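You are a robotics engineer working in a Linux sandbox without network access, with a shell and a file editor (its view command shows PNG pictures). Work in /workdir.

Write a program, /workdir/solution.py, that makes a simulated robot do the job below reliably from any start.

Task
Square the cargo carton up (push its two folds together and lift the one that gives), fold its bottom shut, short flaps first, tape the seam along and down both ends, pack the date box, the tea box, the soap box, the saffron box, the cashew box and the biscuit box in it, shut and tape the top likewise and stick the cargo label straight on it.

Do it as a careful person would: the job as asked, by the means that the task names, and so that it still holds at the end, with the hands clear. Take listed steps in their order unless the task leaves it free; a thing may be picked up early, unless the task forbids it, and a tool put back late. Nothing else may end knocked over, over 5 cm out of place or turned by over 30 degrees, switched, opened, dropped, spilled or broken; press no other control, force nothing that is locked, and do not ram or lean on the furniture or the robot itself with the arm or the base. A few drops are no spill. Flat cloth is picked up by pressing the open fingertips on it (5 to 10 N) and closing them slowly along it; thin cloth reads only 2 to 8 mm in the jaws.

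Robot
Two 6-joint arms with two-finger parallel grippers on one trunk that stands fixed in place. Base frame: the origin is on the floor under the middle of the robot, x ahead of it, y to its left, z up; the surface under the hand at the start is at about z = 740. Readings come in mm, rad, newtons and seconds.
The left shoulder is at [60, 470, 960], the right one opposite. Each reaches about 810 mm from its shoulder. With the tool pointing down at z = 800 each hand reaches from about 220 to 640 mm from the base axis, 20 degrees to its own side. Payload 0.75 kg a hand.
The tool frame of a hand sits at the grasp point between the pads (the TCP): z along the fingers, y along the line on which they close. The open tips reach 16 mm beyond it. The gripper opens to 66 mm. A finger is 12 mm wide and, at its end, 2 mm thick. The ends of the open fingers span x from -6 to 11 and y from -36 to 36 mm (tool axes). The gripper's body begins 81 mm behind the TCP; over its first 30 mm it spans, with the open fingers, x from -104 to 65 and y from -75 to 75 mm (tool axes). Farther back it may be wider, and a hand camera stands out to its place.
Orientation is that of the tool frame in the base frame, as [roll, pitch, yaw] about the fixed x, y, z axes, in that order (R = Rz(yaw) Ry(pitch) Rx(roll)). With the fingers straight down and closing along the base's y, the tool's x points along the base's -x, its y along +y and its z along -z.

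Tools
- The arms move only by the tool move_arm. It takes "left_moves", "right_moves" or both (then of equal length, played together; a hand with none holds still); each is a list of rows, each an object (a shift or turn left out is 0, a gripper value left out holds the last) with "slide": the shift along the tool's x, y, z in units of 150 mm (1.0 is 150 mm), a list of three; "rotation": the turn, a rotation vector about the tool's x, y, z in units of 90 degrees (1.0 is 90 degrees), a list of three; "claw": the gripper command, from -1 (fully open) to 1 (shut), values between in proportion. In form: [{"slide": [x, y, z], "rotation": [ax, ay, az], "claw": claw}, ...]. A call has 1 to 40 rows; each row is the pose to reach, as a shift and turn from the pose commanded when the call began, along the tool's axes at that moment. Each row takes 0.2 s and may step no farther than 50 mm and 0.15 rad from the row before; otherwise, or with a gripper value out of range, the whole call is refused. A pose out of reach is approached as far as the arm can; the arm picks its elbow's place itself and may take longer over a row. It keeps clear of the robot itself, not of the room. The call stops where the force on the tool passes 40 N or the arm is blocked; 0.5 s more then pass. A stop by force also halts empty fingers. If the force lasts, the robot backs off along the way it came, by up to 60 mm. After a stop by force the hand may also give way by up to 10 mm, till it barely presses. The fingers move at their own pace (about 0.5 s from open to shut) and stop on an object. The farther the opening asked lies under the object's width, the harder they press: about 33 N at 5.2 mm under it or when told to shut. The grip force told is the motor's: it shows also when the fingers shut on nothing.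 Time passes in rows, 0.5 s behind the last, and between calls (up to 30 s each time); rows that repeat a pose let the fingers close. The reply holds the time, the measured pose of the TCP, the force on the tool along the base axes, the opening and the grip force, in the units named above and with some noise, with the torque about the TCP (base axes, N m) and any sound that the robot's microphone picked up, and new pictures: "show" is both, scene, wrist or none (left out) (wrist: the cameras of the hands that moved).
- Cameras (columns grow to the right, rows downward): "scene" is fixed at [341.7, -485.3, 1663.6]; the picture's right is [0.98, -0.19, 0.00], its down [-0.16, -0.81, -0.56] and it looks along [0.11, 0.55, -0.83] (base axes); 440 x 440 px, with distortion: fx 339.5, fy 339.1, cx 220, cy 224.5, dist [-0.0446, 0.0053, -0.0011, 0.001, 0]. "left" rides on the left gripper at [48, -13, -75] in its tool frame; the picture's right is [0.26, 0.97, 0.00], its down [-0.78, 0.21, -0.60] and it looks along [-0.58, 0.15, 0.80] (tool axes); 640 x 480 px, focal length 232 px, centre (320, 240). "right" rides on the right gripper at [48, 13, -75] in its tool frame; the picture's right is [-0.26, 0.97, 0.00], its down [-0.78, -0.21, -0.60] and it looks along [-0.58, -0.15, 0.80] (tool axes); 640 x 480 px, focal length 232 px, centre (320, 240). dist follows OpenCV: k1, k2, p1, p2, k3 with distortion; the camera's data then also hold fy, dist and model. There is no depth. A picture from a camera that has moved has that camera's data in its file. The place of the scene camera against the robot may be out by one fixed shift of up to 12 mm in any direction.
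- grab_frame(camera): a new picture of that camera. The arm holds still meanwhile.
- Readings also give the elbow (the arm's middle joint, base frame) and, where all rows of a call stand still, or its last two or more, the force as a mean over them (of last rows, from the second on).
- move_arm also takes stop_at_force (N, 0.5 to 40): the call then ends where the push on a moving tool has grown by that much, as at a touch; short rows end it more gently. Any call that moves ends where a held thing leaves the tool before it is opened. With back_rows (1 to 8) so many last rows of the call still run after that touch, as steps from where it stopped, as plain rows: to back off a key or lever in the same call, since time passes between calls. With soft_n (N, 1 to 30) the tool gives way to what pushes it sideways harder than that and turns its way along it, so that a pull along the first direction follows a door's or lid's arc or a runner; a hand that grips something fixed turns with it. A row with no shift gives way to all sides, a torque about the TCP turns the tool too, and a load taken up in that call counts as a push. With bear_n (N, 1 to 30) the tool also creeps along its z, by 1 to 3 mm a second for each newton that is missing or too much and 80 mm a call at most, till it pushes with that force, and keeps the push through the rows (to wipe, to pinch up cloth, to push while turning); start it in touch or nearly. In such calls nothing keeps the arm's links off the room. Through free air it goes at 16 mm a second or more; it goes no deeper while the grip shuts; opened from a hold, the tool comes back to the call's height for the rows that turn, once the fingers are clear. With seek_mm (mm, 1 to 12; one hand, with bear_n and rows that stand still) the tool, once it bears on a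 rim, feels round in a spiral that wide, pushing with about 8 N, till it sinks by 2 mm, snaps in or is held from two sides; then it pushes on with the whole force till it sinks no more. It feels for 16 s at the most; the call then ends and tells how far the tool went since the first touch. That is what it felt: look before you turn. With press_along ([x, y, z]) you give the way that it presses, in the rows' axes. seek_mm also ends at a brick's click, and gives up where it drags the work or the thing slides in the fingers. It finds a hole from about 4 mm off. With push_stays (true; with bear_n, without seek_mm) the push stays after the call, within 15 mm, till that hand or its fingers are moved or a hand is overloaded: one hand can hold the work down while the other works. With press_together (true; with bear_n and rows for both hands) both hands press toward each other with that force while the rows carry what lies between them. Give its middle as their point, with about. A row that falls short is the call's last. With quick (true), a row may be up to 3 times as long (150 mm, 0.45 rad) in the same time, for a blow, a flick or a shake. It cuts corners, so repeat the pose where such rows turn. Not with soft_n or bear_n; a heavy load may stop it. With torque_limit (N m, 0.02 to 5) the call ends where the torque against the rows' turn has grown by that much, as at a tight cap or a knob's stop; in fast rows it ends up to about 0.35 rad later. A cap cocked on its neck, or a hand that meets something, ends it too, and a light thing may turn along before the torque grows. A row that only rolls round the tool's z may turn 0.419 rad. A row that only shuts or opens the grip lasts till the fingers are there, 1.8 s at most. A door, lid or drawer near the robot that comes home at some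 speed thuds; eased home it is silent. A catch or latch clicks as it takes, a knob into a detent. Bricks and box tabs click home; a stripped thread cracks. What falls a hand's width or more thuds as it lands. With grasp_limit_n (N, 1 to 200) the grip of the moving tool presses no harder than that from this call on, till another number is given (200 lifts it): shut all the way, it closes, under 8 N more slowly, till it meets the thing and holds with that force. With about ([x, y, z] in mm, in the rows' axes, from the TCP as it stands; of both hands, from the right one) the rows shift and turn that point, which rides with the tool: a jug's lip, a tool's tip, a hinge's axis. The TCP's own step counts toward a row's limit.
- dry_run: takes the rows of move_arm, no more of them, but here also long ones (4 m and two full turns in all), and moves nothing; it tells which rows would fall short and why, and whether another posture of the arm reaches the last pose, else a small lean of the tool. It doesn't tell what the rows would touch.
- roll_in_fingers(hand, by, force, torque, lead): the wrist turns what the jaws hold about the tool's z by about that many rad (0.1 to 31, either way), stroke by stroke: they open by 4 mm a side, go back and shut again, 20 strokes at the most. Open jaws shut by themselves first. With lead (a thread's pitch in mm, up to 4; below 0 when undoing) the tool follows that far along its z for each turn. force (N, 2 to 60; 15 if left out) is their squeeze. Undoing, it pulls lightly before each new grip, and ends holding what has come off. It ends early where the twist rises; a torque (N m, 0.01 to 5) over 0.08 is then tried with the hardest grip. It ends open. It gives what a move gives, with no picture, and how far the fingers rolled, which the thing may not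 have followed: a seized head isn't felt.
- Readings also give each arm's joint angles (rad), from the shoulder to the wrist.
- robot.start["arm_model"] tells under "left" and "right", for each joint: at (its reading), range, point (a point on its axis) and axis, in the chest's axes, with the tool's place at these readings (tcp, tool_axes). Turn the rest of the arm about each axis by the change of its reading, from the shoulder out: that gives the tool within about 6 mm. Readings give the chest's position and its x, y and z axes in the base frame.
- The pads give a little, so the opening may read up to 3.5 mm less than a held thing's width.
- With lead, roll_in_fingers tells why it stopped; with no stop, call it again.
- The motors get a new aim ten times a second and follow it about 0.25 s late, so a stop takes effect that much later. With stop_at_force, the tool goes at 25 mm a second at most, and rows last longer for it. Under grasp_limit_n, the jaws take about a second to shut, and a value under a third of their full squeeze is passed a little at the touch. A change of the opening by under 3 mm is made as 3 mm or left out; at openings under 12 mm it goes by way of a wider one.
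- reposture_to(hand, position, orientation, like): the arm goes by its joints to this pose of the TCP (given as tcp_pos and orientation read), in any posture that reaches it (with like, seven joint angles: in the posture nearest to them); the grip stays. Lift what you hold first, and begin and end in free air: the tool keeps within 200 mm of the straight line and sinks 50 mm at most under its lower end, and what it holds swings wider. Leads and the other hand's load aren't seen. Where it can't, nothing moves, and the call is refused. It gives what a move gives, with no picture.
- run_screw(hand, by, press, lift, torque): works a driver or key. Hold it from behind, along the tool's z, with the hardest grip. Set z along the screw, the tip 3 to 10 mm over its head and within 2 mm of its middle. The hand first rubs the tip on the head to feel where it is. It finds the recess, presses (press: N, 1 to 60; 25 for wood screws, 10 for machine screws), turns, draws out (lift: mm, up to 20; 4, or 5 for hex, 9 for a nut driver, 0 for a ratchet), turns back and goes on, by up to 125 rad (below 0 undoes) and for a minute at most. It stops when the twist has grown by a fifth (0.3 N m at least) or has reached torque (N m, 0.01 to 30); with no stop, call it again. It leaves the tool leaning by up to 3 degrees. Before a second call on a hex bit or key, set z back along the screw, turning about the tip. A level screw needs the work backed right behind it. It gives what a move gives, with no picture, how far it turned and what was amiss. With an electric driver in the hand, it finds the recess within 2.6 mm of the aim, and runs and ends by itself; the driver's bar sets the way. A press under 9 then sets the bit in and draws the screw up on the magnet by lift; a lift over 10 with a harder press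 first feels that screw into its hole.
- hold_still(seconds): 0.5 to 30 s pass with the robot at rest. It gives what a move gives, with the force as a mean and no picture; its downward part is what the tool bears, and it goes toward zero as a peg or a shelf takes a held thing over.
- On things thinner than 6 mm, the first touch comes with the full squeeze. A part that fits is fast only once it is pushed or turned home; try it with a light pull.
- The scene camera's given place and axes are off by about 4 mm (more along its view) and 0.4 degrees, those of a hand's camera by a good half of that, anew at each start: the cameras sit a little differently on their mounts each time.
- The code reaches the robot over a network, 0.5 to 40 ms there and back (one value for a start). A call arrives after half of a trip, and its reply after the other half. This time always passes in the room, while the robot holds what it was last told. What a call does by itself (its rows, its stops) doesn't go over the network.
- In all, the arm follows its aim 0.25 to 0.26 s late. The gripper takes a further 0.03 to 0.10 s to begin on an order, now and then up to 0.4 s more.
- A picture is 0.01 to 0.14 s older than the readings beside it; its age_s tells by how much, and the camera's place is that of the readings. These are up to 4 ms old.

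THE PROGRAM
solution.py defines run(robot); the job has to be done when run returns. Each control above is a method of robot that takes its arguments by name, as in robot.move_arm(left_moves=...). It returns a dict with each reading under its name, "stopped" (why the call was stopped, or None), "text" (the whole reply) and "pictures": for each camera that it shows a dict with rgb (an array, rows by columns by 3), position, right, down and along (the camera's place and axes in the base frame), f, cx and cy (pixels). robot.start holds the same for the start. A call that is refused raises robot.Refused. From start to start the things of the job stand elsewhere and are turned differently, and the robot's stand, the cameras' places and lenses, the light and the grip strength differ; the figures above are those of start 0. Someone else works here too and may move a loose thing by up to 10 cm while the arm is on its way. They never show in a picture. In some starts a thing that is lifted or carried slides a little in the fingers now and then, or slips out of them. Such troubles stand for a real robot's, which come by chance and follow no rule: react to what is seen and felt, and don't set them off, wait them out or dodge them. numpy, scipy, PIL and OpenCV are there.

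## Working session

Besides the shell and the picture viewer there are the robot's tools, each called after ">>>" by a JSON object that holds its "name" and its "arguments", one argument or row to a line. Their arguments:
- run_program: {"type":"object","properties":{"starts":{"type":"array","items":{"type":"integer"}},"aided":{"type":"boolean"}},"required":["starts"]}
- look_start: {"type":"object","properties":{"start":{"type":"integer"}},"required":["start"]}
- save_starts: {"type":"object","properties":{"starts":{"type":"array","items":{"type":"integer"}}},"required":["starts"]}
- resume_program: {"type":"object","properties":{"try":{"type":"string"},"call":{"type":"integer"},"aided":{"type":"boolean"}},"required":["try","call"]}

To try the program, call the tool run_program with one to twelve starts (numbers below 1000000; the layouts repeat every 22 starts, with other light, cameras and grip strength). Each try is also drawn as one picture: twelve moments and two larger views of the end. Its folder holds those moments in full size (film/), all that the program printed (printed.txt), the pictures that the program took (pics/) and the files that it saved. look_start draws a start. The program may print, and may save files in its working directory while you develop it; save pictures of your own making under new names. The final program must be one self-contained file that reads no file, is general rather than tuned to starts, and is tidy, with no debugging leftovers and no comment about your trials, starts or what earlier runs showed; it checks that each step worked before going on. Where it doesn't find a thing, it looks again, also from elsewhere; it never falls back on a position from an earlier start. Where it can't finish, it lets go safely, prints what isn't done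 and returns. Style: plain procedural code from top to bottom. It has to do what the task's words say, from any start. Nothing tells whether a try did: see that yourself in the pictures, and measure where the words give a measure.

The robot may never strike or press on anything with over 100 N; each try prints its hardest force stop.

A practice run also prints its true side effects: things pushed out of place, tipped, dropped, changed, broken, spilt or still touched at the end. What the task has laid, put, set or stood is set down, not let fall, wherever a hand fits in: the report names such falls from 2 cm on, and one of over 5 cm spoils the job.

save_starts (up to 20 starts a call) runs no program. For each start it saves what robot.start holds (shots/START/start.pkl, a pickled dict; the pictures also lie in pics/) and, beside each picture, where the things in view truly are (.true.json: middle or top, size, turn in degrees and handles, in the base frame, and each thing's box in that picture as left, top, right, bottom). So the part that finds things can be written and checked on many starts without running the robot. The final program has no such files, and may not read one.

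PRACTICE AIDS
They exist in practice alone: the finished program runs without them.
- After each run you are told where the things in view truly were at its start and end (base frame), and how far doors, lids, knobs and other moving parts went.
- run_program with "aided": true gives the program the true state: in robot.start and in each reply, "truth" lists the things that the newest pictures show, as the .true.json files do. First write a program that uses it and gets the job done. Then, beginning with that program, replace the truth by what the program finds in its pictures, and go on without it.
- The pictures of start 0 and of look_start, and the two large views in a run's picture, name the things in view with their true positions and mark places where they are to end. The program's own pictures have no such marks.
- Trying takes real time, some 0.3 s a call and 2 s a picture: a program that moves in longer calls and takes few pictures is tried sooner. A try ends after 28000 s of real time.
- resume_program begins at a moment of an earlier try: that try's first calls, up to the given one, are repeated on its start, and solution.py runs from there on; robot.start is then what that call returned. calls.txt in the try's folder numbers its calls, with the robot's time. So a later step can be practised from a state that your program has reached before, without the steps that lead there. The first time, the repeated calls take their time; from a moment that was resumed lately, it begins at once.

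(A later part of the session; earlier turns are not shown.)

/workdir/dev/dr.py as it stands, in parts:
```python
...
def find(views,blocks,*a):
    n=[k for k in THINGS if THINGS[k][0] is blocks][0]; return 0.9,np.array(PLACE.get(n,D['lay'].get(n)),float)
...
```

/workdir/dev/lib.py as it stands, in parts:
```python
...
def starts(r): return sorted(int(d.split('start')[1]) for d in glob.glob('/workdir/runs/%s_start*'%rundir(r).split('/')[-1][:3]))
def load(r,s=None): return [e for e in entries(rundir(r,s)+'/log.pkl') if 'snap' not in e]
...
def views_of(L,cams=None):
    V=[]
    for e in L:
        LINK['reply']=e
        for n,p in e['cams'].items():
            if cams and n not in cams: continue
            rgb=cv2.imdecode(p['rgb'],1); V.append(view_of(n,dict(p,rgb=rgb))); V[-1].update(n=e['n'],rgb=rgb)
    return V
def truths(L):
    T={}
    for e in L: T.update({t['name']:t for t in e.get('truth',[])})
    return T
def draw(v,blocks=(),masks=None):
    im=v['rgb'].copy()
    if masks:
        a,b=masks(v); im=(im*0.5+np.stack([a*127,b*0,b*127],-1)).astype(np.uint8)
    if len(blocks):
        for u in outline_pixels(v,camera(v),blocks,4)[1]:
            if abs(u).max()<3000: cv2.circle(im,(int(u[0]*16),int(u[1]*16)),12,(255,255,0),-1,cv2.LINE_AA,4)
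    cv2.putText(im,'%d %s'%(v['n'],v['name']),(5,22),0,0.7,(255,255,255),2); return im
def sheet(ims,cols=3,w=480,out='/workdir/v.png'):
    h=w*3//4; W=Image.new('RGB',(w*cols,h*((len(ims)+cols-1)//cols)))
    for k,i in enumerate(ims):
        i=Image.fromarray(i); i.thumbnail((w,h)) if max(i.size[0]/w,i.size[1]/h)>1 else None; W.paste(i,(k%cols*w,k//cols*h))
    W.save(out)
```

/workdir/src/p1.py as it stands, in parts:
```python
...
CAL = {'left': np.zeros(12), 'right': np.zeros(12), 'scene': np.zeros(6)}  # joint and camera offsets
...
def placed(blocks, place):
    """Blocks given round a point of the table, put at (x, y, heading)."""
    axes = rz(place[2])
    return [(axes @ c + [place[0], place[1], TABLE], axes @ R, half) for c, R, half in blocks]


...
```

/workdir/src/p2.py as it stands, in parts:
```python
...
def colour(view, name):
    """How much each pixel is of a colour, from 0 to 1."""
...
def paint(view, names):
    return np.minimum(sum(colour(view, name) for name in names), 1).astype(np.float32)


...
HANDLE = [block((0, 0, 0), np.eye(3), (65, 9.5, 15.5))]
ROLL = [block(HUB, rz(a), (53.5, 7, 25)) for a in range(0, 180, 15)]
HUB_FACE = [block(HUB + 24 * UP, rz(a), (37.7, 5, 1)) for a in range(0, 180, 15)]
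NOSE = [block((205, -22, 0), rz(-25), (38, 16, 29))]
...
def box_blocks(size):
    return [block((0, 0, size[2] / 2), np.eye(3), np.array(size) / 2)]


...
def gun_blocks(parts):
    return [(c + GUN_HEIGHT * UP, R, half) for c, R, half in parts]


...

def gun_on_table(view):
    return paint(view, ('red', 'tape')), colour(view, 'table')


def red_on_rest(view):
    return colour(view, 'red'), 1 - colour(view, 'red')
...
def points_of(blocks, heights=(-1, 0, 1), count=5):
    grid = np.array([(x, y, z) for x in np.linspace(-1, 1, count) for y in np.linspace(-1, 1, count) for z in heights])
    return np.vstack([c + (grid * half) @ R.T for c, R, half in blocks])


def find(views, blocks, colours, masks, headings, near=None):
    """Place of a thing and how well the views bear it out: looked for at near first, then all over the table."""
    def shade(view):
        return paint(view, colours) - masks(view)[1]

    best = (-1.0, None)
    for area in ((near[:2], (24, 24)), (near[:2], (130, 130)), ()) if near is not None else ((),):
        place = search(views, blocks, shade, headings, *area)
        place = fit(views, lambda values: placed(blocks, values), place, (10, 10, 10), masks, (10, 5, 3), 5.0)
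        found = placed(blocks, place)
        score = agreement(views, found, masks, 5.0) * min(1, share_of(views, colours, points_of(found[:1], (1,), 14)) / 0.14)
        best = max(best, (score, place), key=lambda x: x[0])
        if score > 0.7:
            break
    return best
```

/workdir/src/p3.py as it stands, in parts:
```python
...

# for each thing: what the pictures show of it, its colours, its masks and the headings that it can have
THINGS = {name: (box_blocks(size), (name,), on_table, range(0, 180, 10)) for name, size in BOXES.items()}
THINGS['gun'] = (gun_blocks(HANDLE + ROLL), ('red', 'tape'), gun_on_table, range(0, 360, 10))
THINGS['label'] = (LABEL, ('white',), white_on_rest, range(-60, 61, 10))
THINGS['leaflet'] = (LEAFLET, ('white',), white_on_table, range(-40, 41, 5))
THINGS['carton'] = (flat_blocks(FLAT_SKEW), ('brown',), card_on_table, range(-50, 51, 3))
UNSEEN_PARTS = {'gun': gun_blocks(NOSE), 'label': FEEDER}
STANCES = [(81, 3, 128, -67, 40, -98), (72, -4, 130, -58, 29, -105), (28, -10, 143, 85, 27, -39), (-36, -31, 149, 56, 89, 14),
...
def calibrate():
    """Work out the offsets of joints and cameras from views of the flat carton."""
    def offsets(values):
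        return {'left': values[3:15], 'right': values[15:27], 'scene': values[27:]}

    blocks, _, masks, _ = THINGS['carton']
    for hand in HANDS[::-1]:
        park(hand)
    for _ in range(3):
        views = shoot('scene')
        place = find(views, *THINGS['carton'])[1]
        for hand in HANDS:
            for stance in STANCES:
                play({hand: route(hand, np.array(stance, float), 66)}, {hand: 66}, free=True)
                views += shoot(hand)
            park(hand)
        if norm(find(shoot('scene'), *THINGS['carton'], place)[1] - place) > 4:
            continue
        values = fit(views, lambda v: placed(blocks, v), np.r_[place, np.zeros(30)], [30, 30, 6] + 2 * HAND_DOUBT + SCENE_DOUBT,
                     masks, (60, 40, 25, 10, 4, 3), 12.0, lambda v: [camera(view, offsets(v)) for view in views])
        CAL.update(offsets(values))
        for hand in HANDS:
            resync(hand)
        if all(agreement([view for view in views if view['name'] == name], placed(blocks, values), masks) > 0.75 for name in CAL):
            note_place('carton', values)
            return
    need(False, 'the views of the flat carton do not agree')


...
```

View /workdir/v.png

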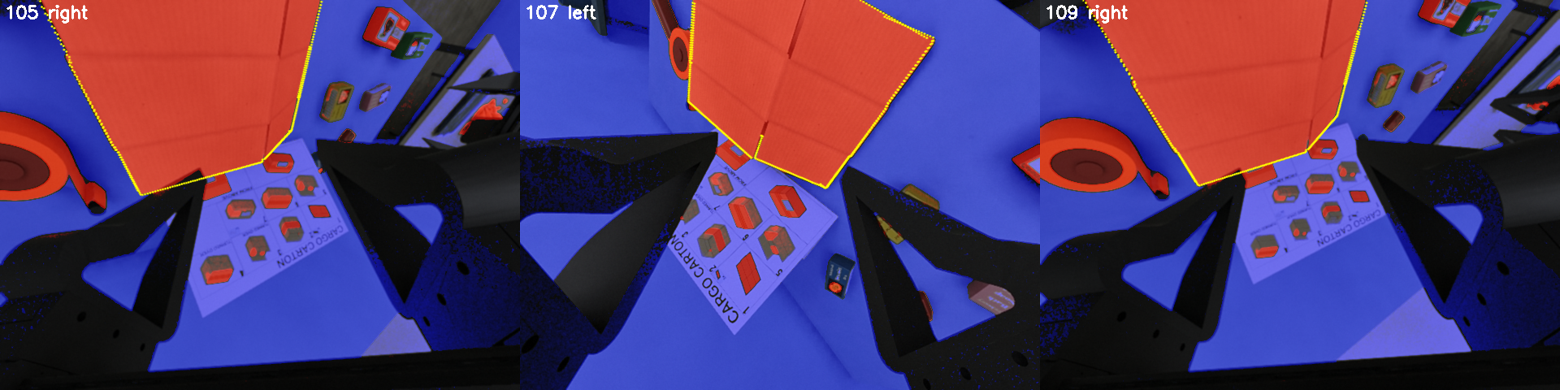

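```bash
cd /workdir; cat > /tmp/a.py <<'E'
exec(open('/workdir/dev/lib.py').read())
L=load('082',8); ims=[]
es=[e for e in L if e['stage']=='survey' and e['call']=='grab_frame' and 'calibrate' not in e['tag']]
print([(e['n'],list(e['cams']),e['tag'].split('/')[-2]) for e in es])
CAL.update(es[-1]['cal']); T=truths(L)['red tape gun']; print(T)
V=views_of(es)
for W in (V[:5],V[5:7]):
    sc,pl=find(W,*THINGS['gun']); print(sc,pl)
    sc2,pl2=find(W,*THINGS['gun'],np.r_[T['handles'][0][:2],T['yaw']]); print(sc2,pl2)
B=placed(THINGS['gun'][0],pl)
sheet([draw(x,B,gun_on_table) for x in V[2:8]],3,520)
E
python3 /tmp/a.py
```

```text
[(40, ['left'], 'look'), (42, ['left'], 'look'), (44, ['right'], 'look'), (46, ['right'], 'look'), (47, ['scene'], 'survey'), (49, ['right'], 'look'), (50, ['scene'], 'locate')]
{'name': 'red tape gun', 'centre': [623.0, -371.0, 769.0], 'size': [307.0, 125.0, 58.0], 'yaw': 80.0, 'tilt': 0, 'foot_top_z': [740.0, 798.0], 'handles': [[624.0, -466.0, 769.0]]}
0.0003985093 [ 748.9 -303.9  182.6]
0.94004375 [ 628.5 -463.4   79.6]
0.9234091 [ 626.4 -463.3   79.6]
0.9234122 [ 626.4 -463.3   79.6]
```

View /workdir/v.png

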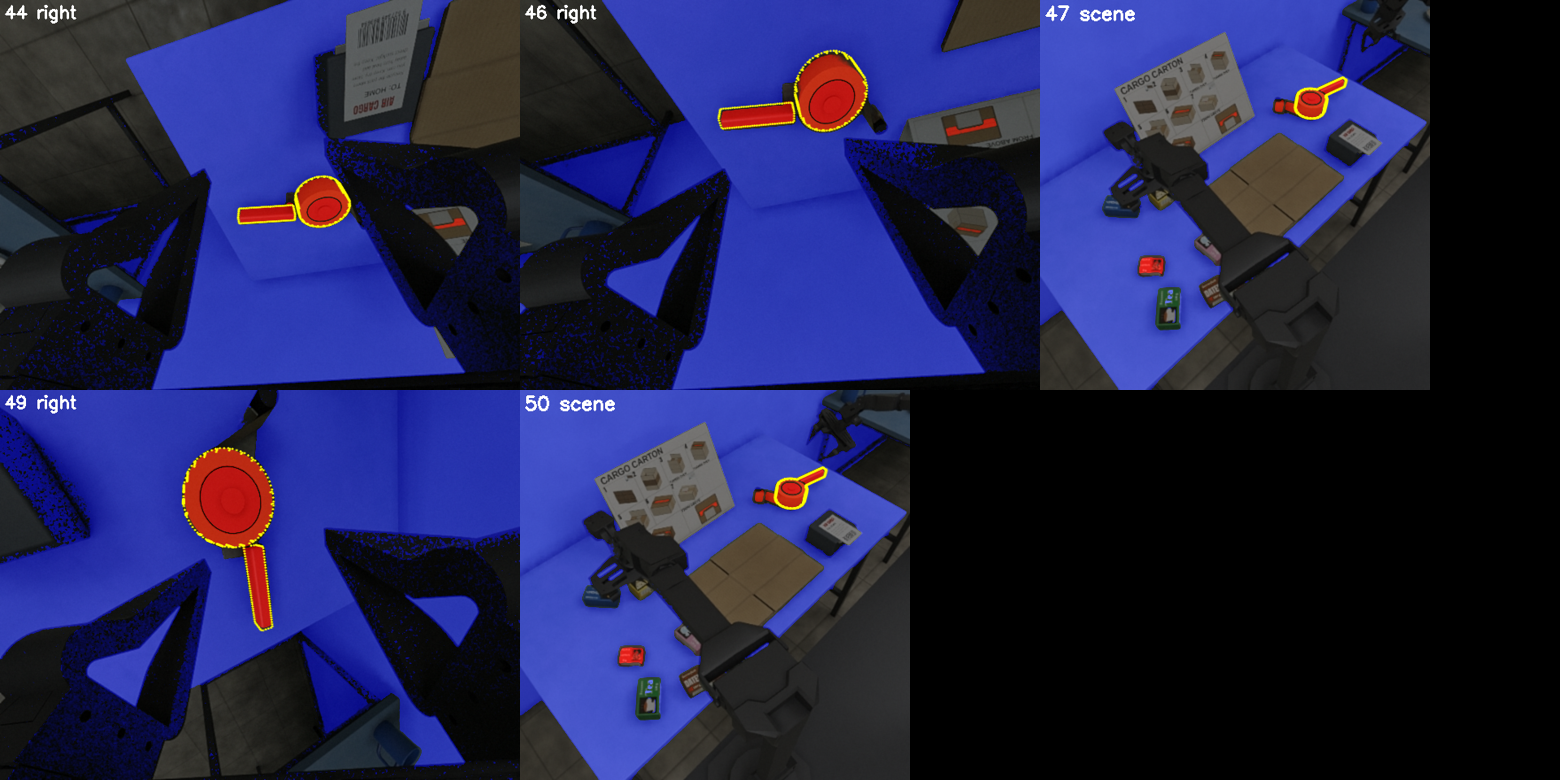

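```bash
cd /workdir; python3 - <<'E'
import re
p='src/p2.py'; s=open(p).read()
s=s.replace('''def gun_on_table(view):
    return paint(view, ('red', 'tape')), colour(view, 'table')


''','')
s=s.replace("def find(views, blocks, colours, masks, headings, near=None):","def find(views, blocks, colours, own, masks, headings, near=None):")
s=s.replace("points_of(found[:1], (1,), 14)) / 0.14)","points_of(found[:1], (1,), 14)) / own)")
open(p,'w').write(s)
p='src/p3.py'; s=open(p).read()
s=s.replace("its colours, its masks and the headings that it can have","its colours and their least share, its masks and its possible headings")
s=s.replace("(box_blocks(size), (name,), on_table","(box_blocks(size), (name,), 0.14, on_table")
s=s.replace("(gun_blocks(HANDLE + ROLL), ('red', 'tape'), gun_on_table,","(gun_blocks(HANDLE + HUB_FACE), ('red',), 0.6, red_on_rest,")
s=s.replace("('white',), white_on_rest","('white',), 0.3, white_on_rest").replace("('white',), white_on_table","('white',), 0.14, white_on_table").replace("('brown',), card_on_table","('brown',), 0.14, card_on_table")
s=s.replace("{'gun': gun_blocks(NOSE)","{'gun': gun_blocks(ROLL + NOSE)").replace("blocks, _, masks, _ = THINGS['carton']","blocks, masks = THINGS['carton'][0], card_on_table")
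open(p,'w').write(s)
E
cat > /tmp/a.py <<'E'
exec(open('/workdir/dev/lib.py').read())
for r in ('081','082'):
  for s in starts(r):
    L=load(r,s)
    es=[e for e in L if e['stage']=='survey' and e['call']=='grab_frame' and 'calibrate' not in e['tag']]
    CAL.update(es[-1]['cal']); T=truths(L); g=T['red tape gun']; gauge=np.array(T['cargo carton']['centre'][:2])*0
    V=views_of(es[:5]); sc,pl=find(V,*THINGS['gun']); sc2,pl2=find(V,*THINGS['label'])
    print(r,s,'%.2f'%sc,pl-np.r_[g['handles'][0][:2],g['yaw']],'label %.2f'%sc2,pl2[:2]-T['cargo label']['centre'][:2])
E
python3 /tmp/a.py
```

```text
Traceback (most recent call last):
  File "/tmp/a.py", line 6, in <module>
    CAL.update(es[-1]['cal']); T=truths(L); g=T['red tape gun']; gauge=np.array(T['cargo carton']['centre'][:2])*0
               ~~^^^^
IndexError: list index out of range
```

```bash
cd /workdir; python3 - <<'E'
exec(open('/workdir/dev/lib.py').read())
L=load('081',starts('081')[0]); print(starts('081'),[(e['n'],e['stage'],e['tag']) for e in L if e['call']=='grab_frame'][16:26])
E
```

```text
[0, 1, 2, 3, 5, 7, 11, 12, 14, 19] [(36, 'find the things', 'survey/calibrate/record:860'), (38, 'find the things', 'survey/record:860'), (40, 'find the things', 'survey/look/record:860'), (42, 'find the things', 'survey/look/record:860'), (45, 'find the things', 'survey/look/record:860'), (47, 'find the things', 'survey/look/record:860'), (49, 'find the things', 'survey/record:860')]
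```

```bash
cd /workdir; sed -i "s/e\['stage'\]=='survey' and/e['tag'].startswith(('survey','sweep')) and/; s/es\[:5\]/es[:6]/" /tmp/a.py; python3 /tmp/a.py
```

```text
081 0 0.96 [7.6 0.4 0.3] label 0.77 [ 3.6 -1.3]
081 1 0.95 [-1.7  3.6 -0.5] label 0.84 [-3.4 -1.4]
081 2 0.89 [ 2.9  4.5 -0.4] label 0.82 [ 2.6 -0.8]
081 3 0.96 [-1.9  5.5 -0.2] label 0.45 [375.4 301.9]
081 5 0.86 [ 9.1 11.7 -0.8] label 0.90 [10.   4.5]
081 7 0.85 [ 6.6 -3.9 -0.5] label 0.76 [ 9.1 -4.1]Traceback (most recent call last):
  File "/tmp/a.py", line 6, in <module>
    CAL.update(es[-1]['cal']); T=truths(L); g=T['red tape gun']; gauge=np.array(T['cargo carton']['centre'][:2])*0
               ~~^^^^
IndexError: list index out of range
```

```bash
cd /workdir; cat dev/gun.py | head -30; grep -A8 "def on_flap" dev/world.py; for f in e41 e43 e48 e49 e50; do echo "# $f"; cat dev/$f.py; done; python3 - <<'E'
import pickle,numpy as np
np.set_printoptions(precision=0,suppress=True,linewidth=250)
L=pickle.load(open('dev/layouts.pkl','rb'))
for s in range(20): print(s,*['%s%s'%(k[:3],np.array(v).round().astype(int).tolist()) for k,v in L[s].items()])
E
```

```text
def gs(tag=''):
    g=truth('red tape gun'); r=S['last']
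    ex=[t for t in r.get('truth',[]) if 'tape' in t['name'] and 'gun' not in t['name']]
    ro=pose('right')[0]+pose('right')[1]@GUN['p'] if GUN else 0
    print(S['n'],tag,'roller',np.round(ro),'d',(pose('right')[0]-S['aim']['right'][0]).round(1),'F',force('right'),'gap',gap('right'),g and (g['centre'],g['yaw'],g['tilt'],g['handles']),ex)
def gun_pose(P,az,phi,F=(0,0,0)):
    t=rz(math.radians(az))[:,0]; z=np.array([0,0,1.]); f=math.radians(phi)
    h=math.cos(f)*t+math.sin(f)*z; u=-math.sin(f)*t+math.cos(f)*z
    G=np.column_stack([-h,u,np.cross(-h,u)]); R=G@GUN['R'].T
    return at(P,R,GUN['p'],F)
def gun_balls(): HELD['right']=np.array([np.r_[GUN['p']+GUN['R']@(np.array(x[:3])-[230.4,-35,0]),x[3]] for x in ((230,-35,0,28),(200,-10,0,35),(125,26,0,60),(40,0,0,20),(-50,0,0,20))])
def lane(s,phi,F,off=0,y=0):
    """s: along the tape; 0 = far top edge, negative down the far wall; corners take 19 mm"""
    c,B=BOX['c'],BOX['R']; az=math.degrees(math.atan2(B[1,0],B[0,0])); L=247; q=19
    if s<0: P,a=[-123.5,y,52.5+s],-90
    elif s<q: P,a=[-123.5,y,52.5],-90+90*s/q
    elif s<q+L: P,a=[-123.5+s-q,y,52.5],0
    elif s<2*q+L: P,a=[123.5,y,52.5],90*(s-q-L)/q
    else: P,a=[123.5,y,52.5-(s-2*q-L)],90
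    n=B@[math.sin(math.radians(a)),0,math.cos(math.radians(a))]
    return gun_pose(c+B@P+(12+off)*n,az,phi,-F*n)
def names(): return sorted(set(t['name'] for t in S['last'].get('truth',[]) if not t['name'].endswith(('flap','wall','box'))))
def gp(x,z,phi,fx=0,fz=0,y=0):
    c,B=BOX['c'],BOX['R']; return gun_pose(c+B@[x,y,52.5+z],math.degrees(math.atan2(B[1,0],B[0,0])),phi,B@[fx,0,fz])
def gst(tag=''):
    p,R=pose('right'); c,B=BOX['c'],BOX['R']; ro=B.T@(p+R@GUN['p']-c)-[0,0,52.5]; G=B.T@R@GUN['R']; g=truth('red tape gun'); k=truth('cargo carton'); t=''
    if g:
        gx=unit(np.array(g['centre'])-g['handles'][0]); t='handle %s'%(B.T@(np.array(g['handles'][0])-(p+R@(GUN['p']-GUN['R']@[230.4,-35,0])))).round()
    print(S['n'],tag,'roller',ro.round(),'phi %.0f lean %.0f'%(math.degrees(math.atan2(-G[2,0],-G[0,0])),math.degrees(-G[1,0])),'F',(B.T@force('right')).round(),'gap',gap('right'),t,k and (k['centre'],k['yaw'],k['tilt']),' '.join(''.join(w[0] for w in t['name'].split()[2:]) + '%.0f' % t['now'] for t in S['last'].get('truth', []) if 'flap' in t['name']))
def gm(*pts,step=6,tag='g',cam=True):
def on_flap(k, phi, r, along=0., off=0.):
    m, n, w, hz = side_of(BOX['sk'], k); a = math.radians(phi); d = math.cos(a) * UP - math.sin(a) * n; o = math.sin(a) * UP + math.cos(a) * n
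    return BOX['c'] + BOX['R'] @ (m + hz * UP + r * d + (1.75 + off) * o + along * np.array([k % 2, 1 - k % 2, 0])), BOX['R'] @ o
def follow(h, q, poses):
    out = []
    for x in poses:
        q1 = ik(h, x[0], x[1], q)
        if q1 is None or np.abs(q1 - q).max() > 0.9: return None
        out.append(q1); q = q1
# e41
THINGS = {'date': ((331, 334), 96), 'tea': ((611, 442), 66), 'soap': ((308, 450), -153), 'saffron': ((509, 342), -74), 'cashew': ((619, 307), 99), 'biscuit': ((452, 475), -20)}
def run(robot):
    init(robot,('069',131)); quiet()
    try:
        BOX.update(c=np.array([398.2,-39,876.]),R=rz(math.radians(146)),sk=0.,up=[90]*4); see()
        ROOM['feeder']=[(np.array([320,-290,778.]),rz(math.radians(-11)),np.array([90,60,38.]))]
        ROOM['gun']=[(np.array([525,-391,769.]),rz(math.radians(88)),np.array([154,63,29.]))]
        for n,(c,a) in THINGS.items(): ROOM[n]=[box_block(n,c,math.radians(a))]
        flip((392,10),90); see()
        travel('right',np.array([450,-280,1000.]),tilted(30,10))
        for n,(c,a) in THINGS.items(): pack(n,c,math.radians(a)); see()
        shift((398,-39),150,-1); see()
    finally: finish()
# e43
def run(robot):
    init(robot,('071',234)); quiet()
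    try:
        BOX.update(c=np.array([401,-37,792.]),R=rz(math.radians(149)),sk=0.,up=[0]*4); see()
        ROOM['feeder']=[(np.array([313,-286,778.]),rz(math.radians(-11)),np.array([90,60,38.]))]
        ROOM['gun']=[(np.array([518,-387,769.]),rz(math.radians(88)),np.array([154,63,29.]))]
        for h in HANDS: grip(h,66,1,grasp_limit_n=200)
        sk=BOX['sk']; close_flaps(); BOX['sk']=sk
        close_long(); BOX['up']=[90,53,90,53]; see(); ROOM.pop('gun')
        pick_gun([526,-479,769.],math.radians(88)); tape(); put_gun([526,-479,769.],math.radians(88))
    finally: finish()
# e48
def lab(tag=''):
    status(tag); print('   ',[(t['name'][:12],t['centre'],t['yaw'],t['tilt'],t['foot_top_z']) for t in S['last']['truth'] if 'label' in t['name']])
def shot(tag): lab(tag); grab('left','l')
def scoop(c,B,be,al,w,d=14.,off=(0,0,0)):
    a=math.radians(al); z=B@ry(math.radians(be))[:,0]; R=frame(z,np.cross(UP,z))
    return at(c+B@([-19-38*math.cos(a),0,38*math.sin(a)]+np.array(off)),R,[2,-w/2*np.sign(R[2,1]),16-d])
def run(robot):
    init(robot,('069',131)); quiet()
    try:
        BOX.update(c=np.array([398.2,-39,876.]),R=rz(math.radians(146)),sk=0.,up=[90]*4); see()
        c=np.array([285.,-282,815]); B=rz(math.radians(-11))
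        ROOM['feeder']=[(np.array([311,-287,778.]),B,np.array([62,62,38.])),(c,B,np.array([57,38,3.]))]
        ROOM['gun']=[(np.array([518,-387,769.]),rz(math.radians(88)),np.array([154,63,29.]))]
        peek('right',np.array([610,-150,1010.]),np.array([780,-100,850.]),'k')
        be=55
        travel('right',*scoop(c,B,be,0,66,off=(-16,0,45)),g=66); trim('right',n=2,show='wrist',tag='l')
        line('right',*scoop(c,B,be,0,66,off=(-17,0,0)),step=8,free=0.7,show='wrist',tag='l'); lab('down')
        line('right',*scoop(c,B,be,0,66),step=5,show='wrist',tag='l'); lab('under')
        als=list(range(5,be+1,5)); ws=[np.interp(a,[0,be],[66,16]) for a in als]
        play({'right':[scoop(c,B,be,a,w) for a,w in zip(als,ws)]},{'right':ws},show='wrist',tag='l'); lab('arc')
        play({'right':[scoop(c,B,be,be,w) for w in (10,5,0,0,0)]},{'right':[10,5,0,0,0]},show='wrist',tag='l'); lab('shut')
        play({'right':poly('right',[scoop(c,B,be,be,0,off=o) for o in ((8,0,15),(14,0,35),(14,0,70),(14,0,150))],6)},show='wrist',tag='l'); lab('up')
        K=BOX['R']; c=local(0,42,0)
        def lay(al,off=(0,0,0),w=0): return scoop(c,K,al,al,w,off=off)
        travel('right',*lay(50,(0,0,110))); trim('right',n=2,show='both',tag='l'); lab('over')
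        peek('left',local(30,190,60),local(0,42,20),'s')
        for o in ((12,0,66),(10,0,55),(8,0,40),(5,0,25),(2,0,10),(0,0,2)):
            line('right',*lay(45,o),step=5,show='wrist',tag='l'); lab(str(o)); grab('left','s')
    finally: finish()
# e49
def lab(tag=''):
    status(tag); print('   ',[(t['name'][:12],t['centre'],t['yaw'],t['tilt'],t['foot_top_z']) for t in S['last']['truth'] if 'label' in t['name']])
def shot(tag): lab(tag); grab('left','l')
def scoop(c,B,be,al,w,d=14.,off=(0,0,0)):
    a=math.radians(al); z=B@ry(math.radians(be))[:,0]; R=frame(z,np.cross(UP,z))
    return at(c+B@([-19-38*math.cos(a),0,38*math.sin(a)]+np.array(off)),R,[2,-w/2*np.sign(R[2,1]),16-d])
def run(robot):
    init(robot,('077',142)); quiet()
    try:
        BOX.update(c=np.array([392.2,-34,876.]),R=rz(math.radians(146)),sk=0.,up=[90]*4); see()
        ROOM['feeder']=[(np.array([311,-287,778.]),rz(-0.16),np.array([62,62,38.]))]
        K=BOX['R']; c=local(0,42,0)
        def lay(al,off=(0,0,0),w=0): return scoop(c,K,al,al,w,off=off)
        line('right',np.array([300,-250,1045.]))
        HELD['right']=np.array([[0,0,40,35],[0,0,85,35.]]); travel('right',*lay(40,(10,0,75)),near=branch('right',[lay(40,(10,0,75)),lay(40)])); trim('right',n=2,show='both',tag='l'); lab('over')
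        peek('left',local(110,130,50),local(0,42,20),'s')
        for o in ((10,0,60),(8,0,50),(6,0,38),(4,0,24),(2,0,10),(0,0,2)):
            line('right',*lay(40,o),step=5,show='wrist',tag='l'); lab(str(o)); grab('left','s')
    finally: finish()
# e50
def lab(tag=''):
    status(tag); print('   ',[(t['name'][:12],t['centre'],t['yaw'],t['tilt'],t['foot_top_z']) for t in S['last']['truth'] if 'label' in t['name']])
def shot(tag): lab(tag); grab('left','l')
def scoop(c,B,be,al,w,d=14.,off=(0,0,0)):
    a=math.radians(al); z=B@ry(math.radians(be))[:,0]; R=frame(z,np.cross(UP,z))
    return at(c+B@([-19-38*math.cos(a),0,38*math.sin(a)]+np.array(off)),R,[2,-w/2*np.sign(R[2,1]),16-d])
def run(robot):
    init(robot,('079',158)); quiet()
    try:
        BOX.update(c=np.array([392.2,-34,876.]),R=rz(math.radians(146)),sk=0.,up=[90]*4); see()
        K=BOX['R']; c=local(0,42,0)
        def lay(al,off=(0,0,0),w=0): return scoop(c,K,al,al,w,off=off)
        def dab(x,y,z,F=0.,w=40): return at(local(x,y,z),lean(38,-10,180),[4,0,16],[0,0,-F])
        travel('left',*dab(55,34,50),g=36); trim('left',n=1,show='both',tag='l'); lab('over')
        play({'left':poly('left',[dab(48,34,10),dab(48,34,0),dab(48,34,0,7)],5)},show='both',tag='l'); lab('press')
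        play({'right':[lay(40,(0,0,2),w) for w in (4,8,12,14,14)]},{'right':[4,8,12,14,14]},show='both',tag='l'); lab('open')
        p,R,F=S['aim']['right']
        for d in (10,22,50):
            line('right',p-R[:,2]*d-K[:,0]*d*0.3,step=4,show='both',tag='l'); lab('out')
        line('right',p-R[:,2]*50+[0,-90,50])
        play({'left':poly('left',[dab(48,34,0),dab(48,34,20),dab(-38,34,25)],10)},show='both',tag='l'); lab('free')
        play({'left':poly('left',[dab(-38,34,0),dab(-38,34,0,7),dab(58,34,0,7),dab(58,34,0),dab(58,34,30)],6)},show='both',tag='l'); lab('wiped')
        print(S['last']['text'])
        travel('left',np.array([350,300,1050.]),tilted(0,0)); grab('scene','l')
        peek('right',local(-60,150,90),local(0,42,0),'s'); peek('right',local(-40,190,25),local(0,42,0),'s')
    finally: finish()
0 dat[347, 339, -76] tea[352, 494, -90] soa[657, 161, 98] saf[480, 331, -47] cas[605, 279, 175] bis[533, 547, 87] gun[741, -480, 92] lea[739, 11, 6] lab[360, -310, 25] fla[427, 107, 17]
1 dat[340, 359, -89] tea[338, 504, 104] soa[477, 490, -65] saf[623, 468, 160] cas[508, 306, 14] bis[724, 367, -143] gun[605, -450, 65] lea[681, 37, 14] lab[371, -295, 30] fla[430, 120, -9]
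2 dat[290, 384, 61] tea[294, 512, -140] soa[408, 487, -170] saf[554, 280, -179] cas[461, 309, 63] bis[582, 382, -111] gun[610, -474, 65] lea[663, 152, -6] lab[302, -287, -29] fla[429, 113, 0]
3 dat[521, 504, 2] tea[239, 525, 174] soa[248, 326, -170] saf[358, 539, 24] cas[583, 352, -19] bis[385, 344, 34] gun[524, -466, 80] lea[634, 51, 0] lab[270, -265, 0] fla[370, 135, 0]
4 dat[324, 538, -164] tea[292, 448, 0] soa[536, 332, 65] saf[446, 390, 57] cas[449, 533, -35] bis[617, 482, -31] gun[591, -488, 81] lea[712, 35, -3] lab[320, -265, 0] fla[420, 135, 0]
5 dat[371, 381, -1] tea[385, 488, -61] soa[492, 331, 116] saf[520, 480, 95] cas[629, 329, -159] bis[660, 454, 52] gun[712, -451, 82] lea[660, 48, -1] lab[411, -323, 25] fla[391, 111, 11]
6 dat[316, 339, 102] tea[427, 528, 2] soa[300, 471, -113] saf[415, 425, -153] cas[538, 314, -122] bis[564, 505, -43] gun[524, -466, 80] lea[651, 53, 0] lab[270, -265, 0] fla[370, 135, 0]
7 dat[290, 411, -66] tea[267, 519, -13] soa[424, 399, 39] saf[404, 505, 114] cas[531, 314, 1] bis[526, 511, 32] gun[524, -466, 80] lea[651, 46, 0] lab[270, -265, 0] fla[370, 135, 0]
8 dat[332, 373, -104] tea[381, 504, -41] soa[436, 312, -176] saf[507, 466, -133] cas[668, 293, -91] bis[719, 415, 42] gun[624, -466, 80] lea[757, 52, -1] lab[370, -265, 0] fla[470, 135, 0]
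9 dat[371, 329, -19] tea[377, 463, 9] soa[562, 521, 177] saf[665, 215, 65] cas[525, 334, -3] bis[581, 437, 15] gun[624, -466, 80] lea[751, 57, 0] lab[370, -265, 0] fla[470, 135, 0]
10 dat[304, 358, 167] tea[302, 529, 18] soa[516, 559, 137] saf[488, 324, -160] cas[672, 368, -86] bis[462, 410, -14] gun[639, -463, 100] lea[688, 51, 2] lab[356, -259, -18] fla[464, 135, 9]
11 dat[289, 348, -81] tea[246, 534, -135] soa[415, 323, -93] saf[369, 468, -90] cas[502, 336, 113] bis[506, 547, 141] gun[593, -466, 68] lea[667, 19, -4] lab[298, -289, 19] fla[311, 112, 1]
12 dat[337, 308, -19] tea[338, 442, -9] soa[393, 540, -132] saf[554, 480, -97] cas[465, 319, -86] bis[614, 360, 22] gun[593, -499, 103] lea[633, -27, 0] lab[321, -319, 30] fla[376, 77, 14]
13 dat[479, 538, 166] tea[357, 393, 179] soa[395, 310, -21] saf[651, 513, -160] cas[545, 437, -111] bis[653, 427, 173] gun[624, -466, 80] lea[738, 53, 0] lab[370, -265, 0] fla[470, 135, 0]
14 dat[296, 331, 13] tea[477, 539, -108] soa[312, 448, 37] saf[417, 385, -177] cas[555, 346, 10] bis[633, 425, 176] gun[525, -413, 74] lea[708, 54, -7] lab[312, -309, 23] fla[513, 170, 1]
15 dat[543, 393, -116] tea[430, 392, 12] soa[392, 303, -179] saf[273, 359, 15] cas[484, 522, -122] bis[263, 542, -77] gun[524, -466, 80] lea[651, 55, 0] lab[270, -265, 0] fla[370, 135, 0]
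16 dat[321, 297, -12] tea[330, 413, -136] soa[448, 299, 9] saf[430, 470, -7] cas[532, 422, -59] bis[701, 401, -116] gun[523, -466, 70] lea[695, 45, 3] lab[303, -315, 14] fla[379, 94, 28]
17 dat[499, 539, 81] tea[314, 501, -101] soa[408, 320, 5] saf[636, 523, 153] cas[503, 422, 122] bis[656, 339, -107] gun[624, -466, 80] lea[749, 51, 0] lab[370, -265, 0] fla[470, 135, 0]
18 dat[331, 334, 96] tea[611, 442, 66] soa[308, 450, -153] saf[509, 342, -74] cas[619, 307, 99] bis[452, 475, -20] gun[540, -484, 88] lea[704, -76, -2] lab[292, -286, -11] fla[383, 102, 4]
19 dat[582, 430, 165] tea[388, 330, 153] soa[521, 283, -1] saf[428, 425, 74] cas[697, 258, 9] bis[639, 337, 15] gun[639, -545, 80] lea[694, -47, 11] lab[377, -334, -5] fla[431, 49, 4]
```

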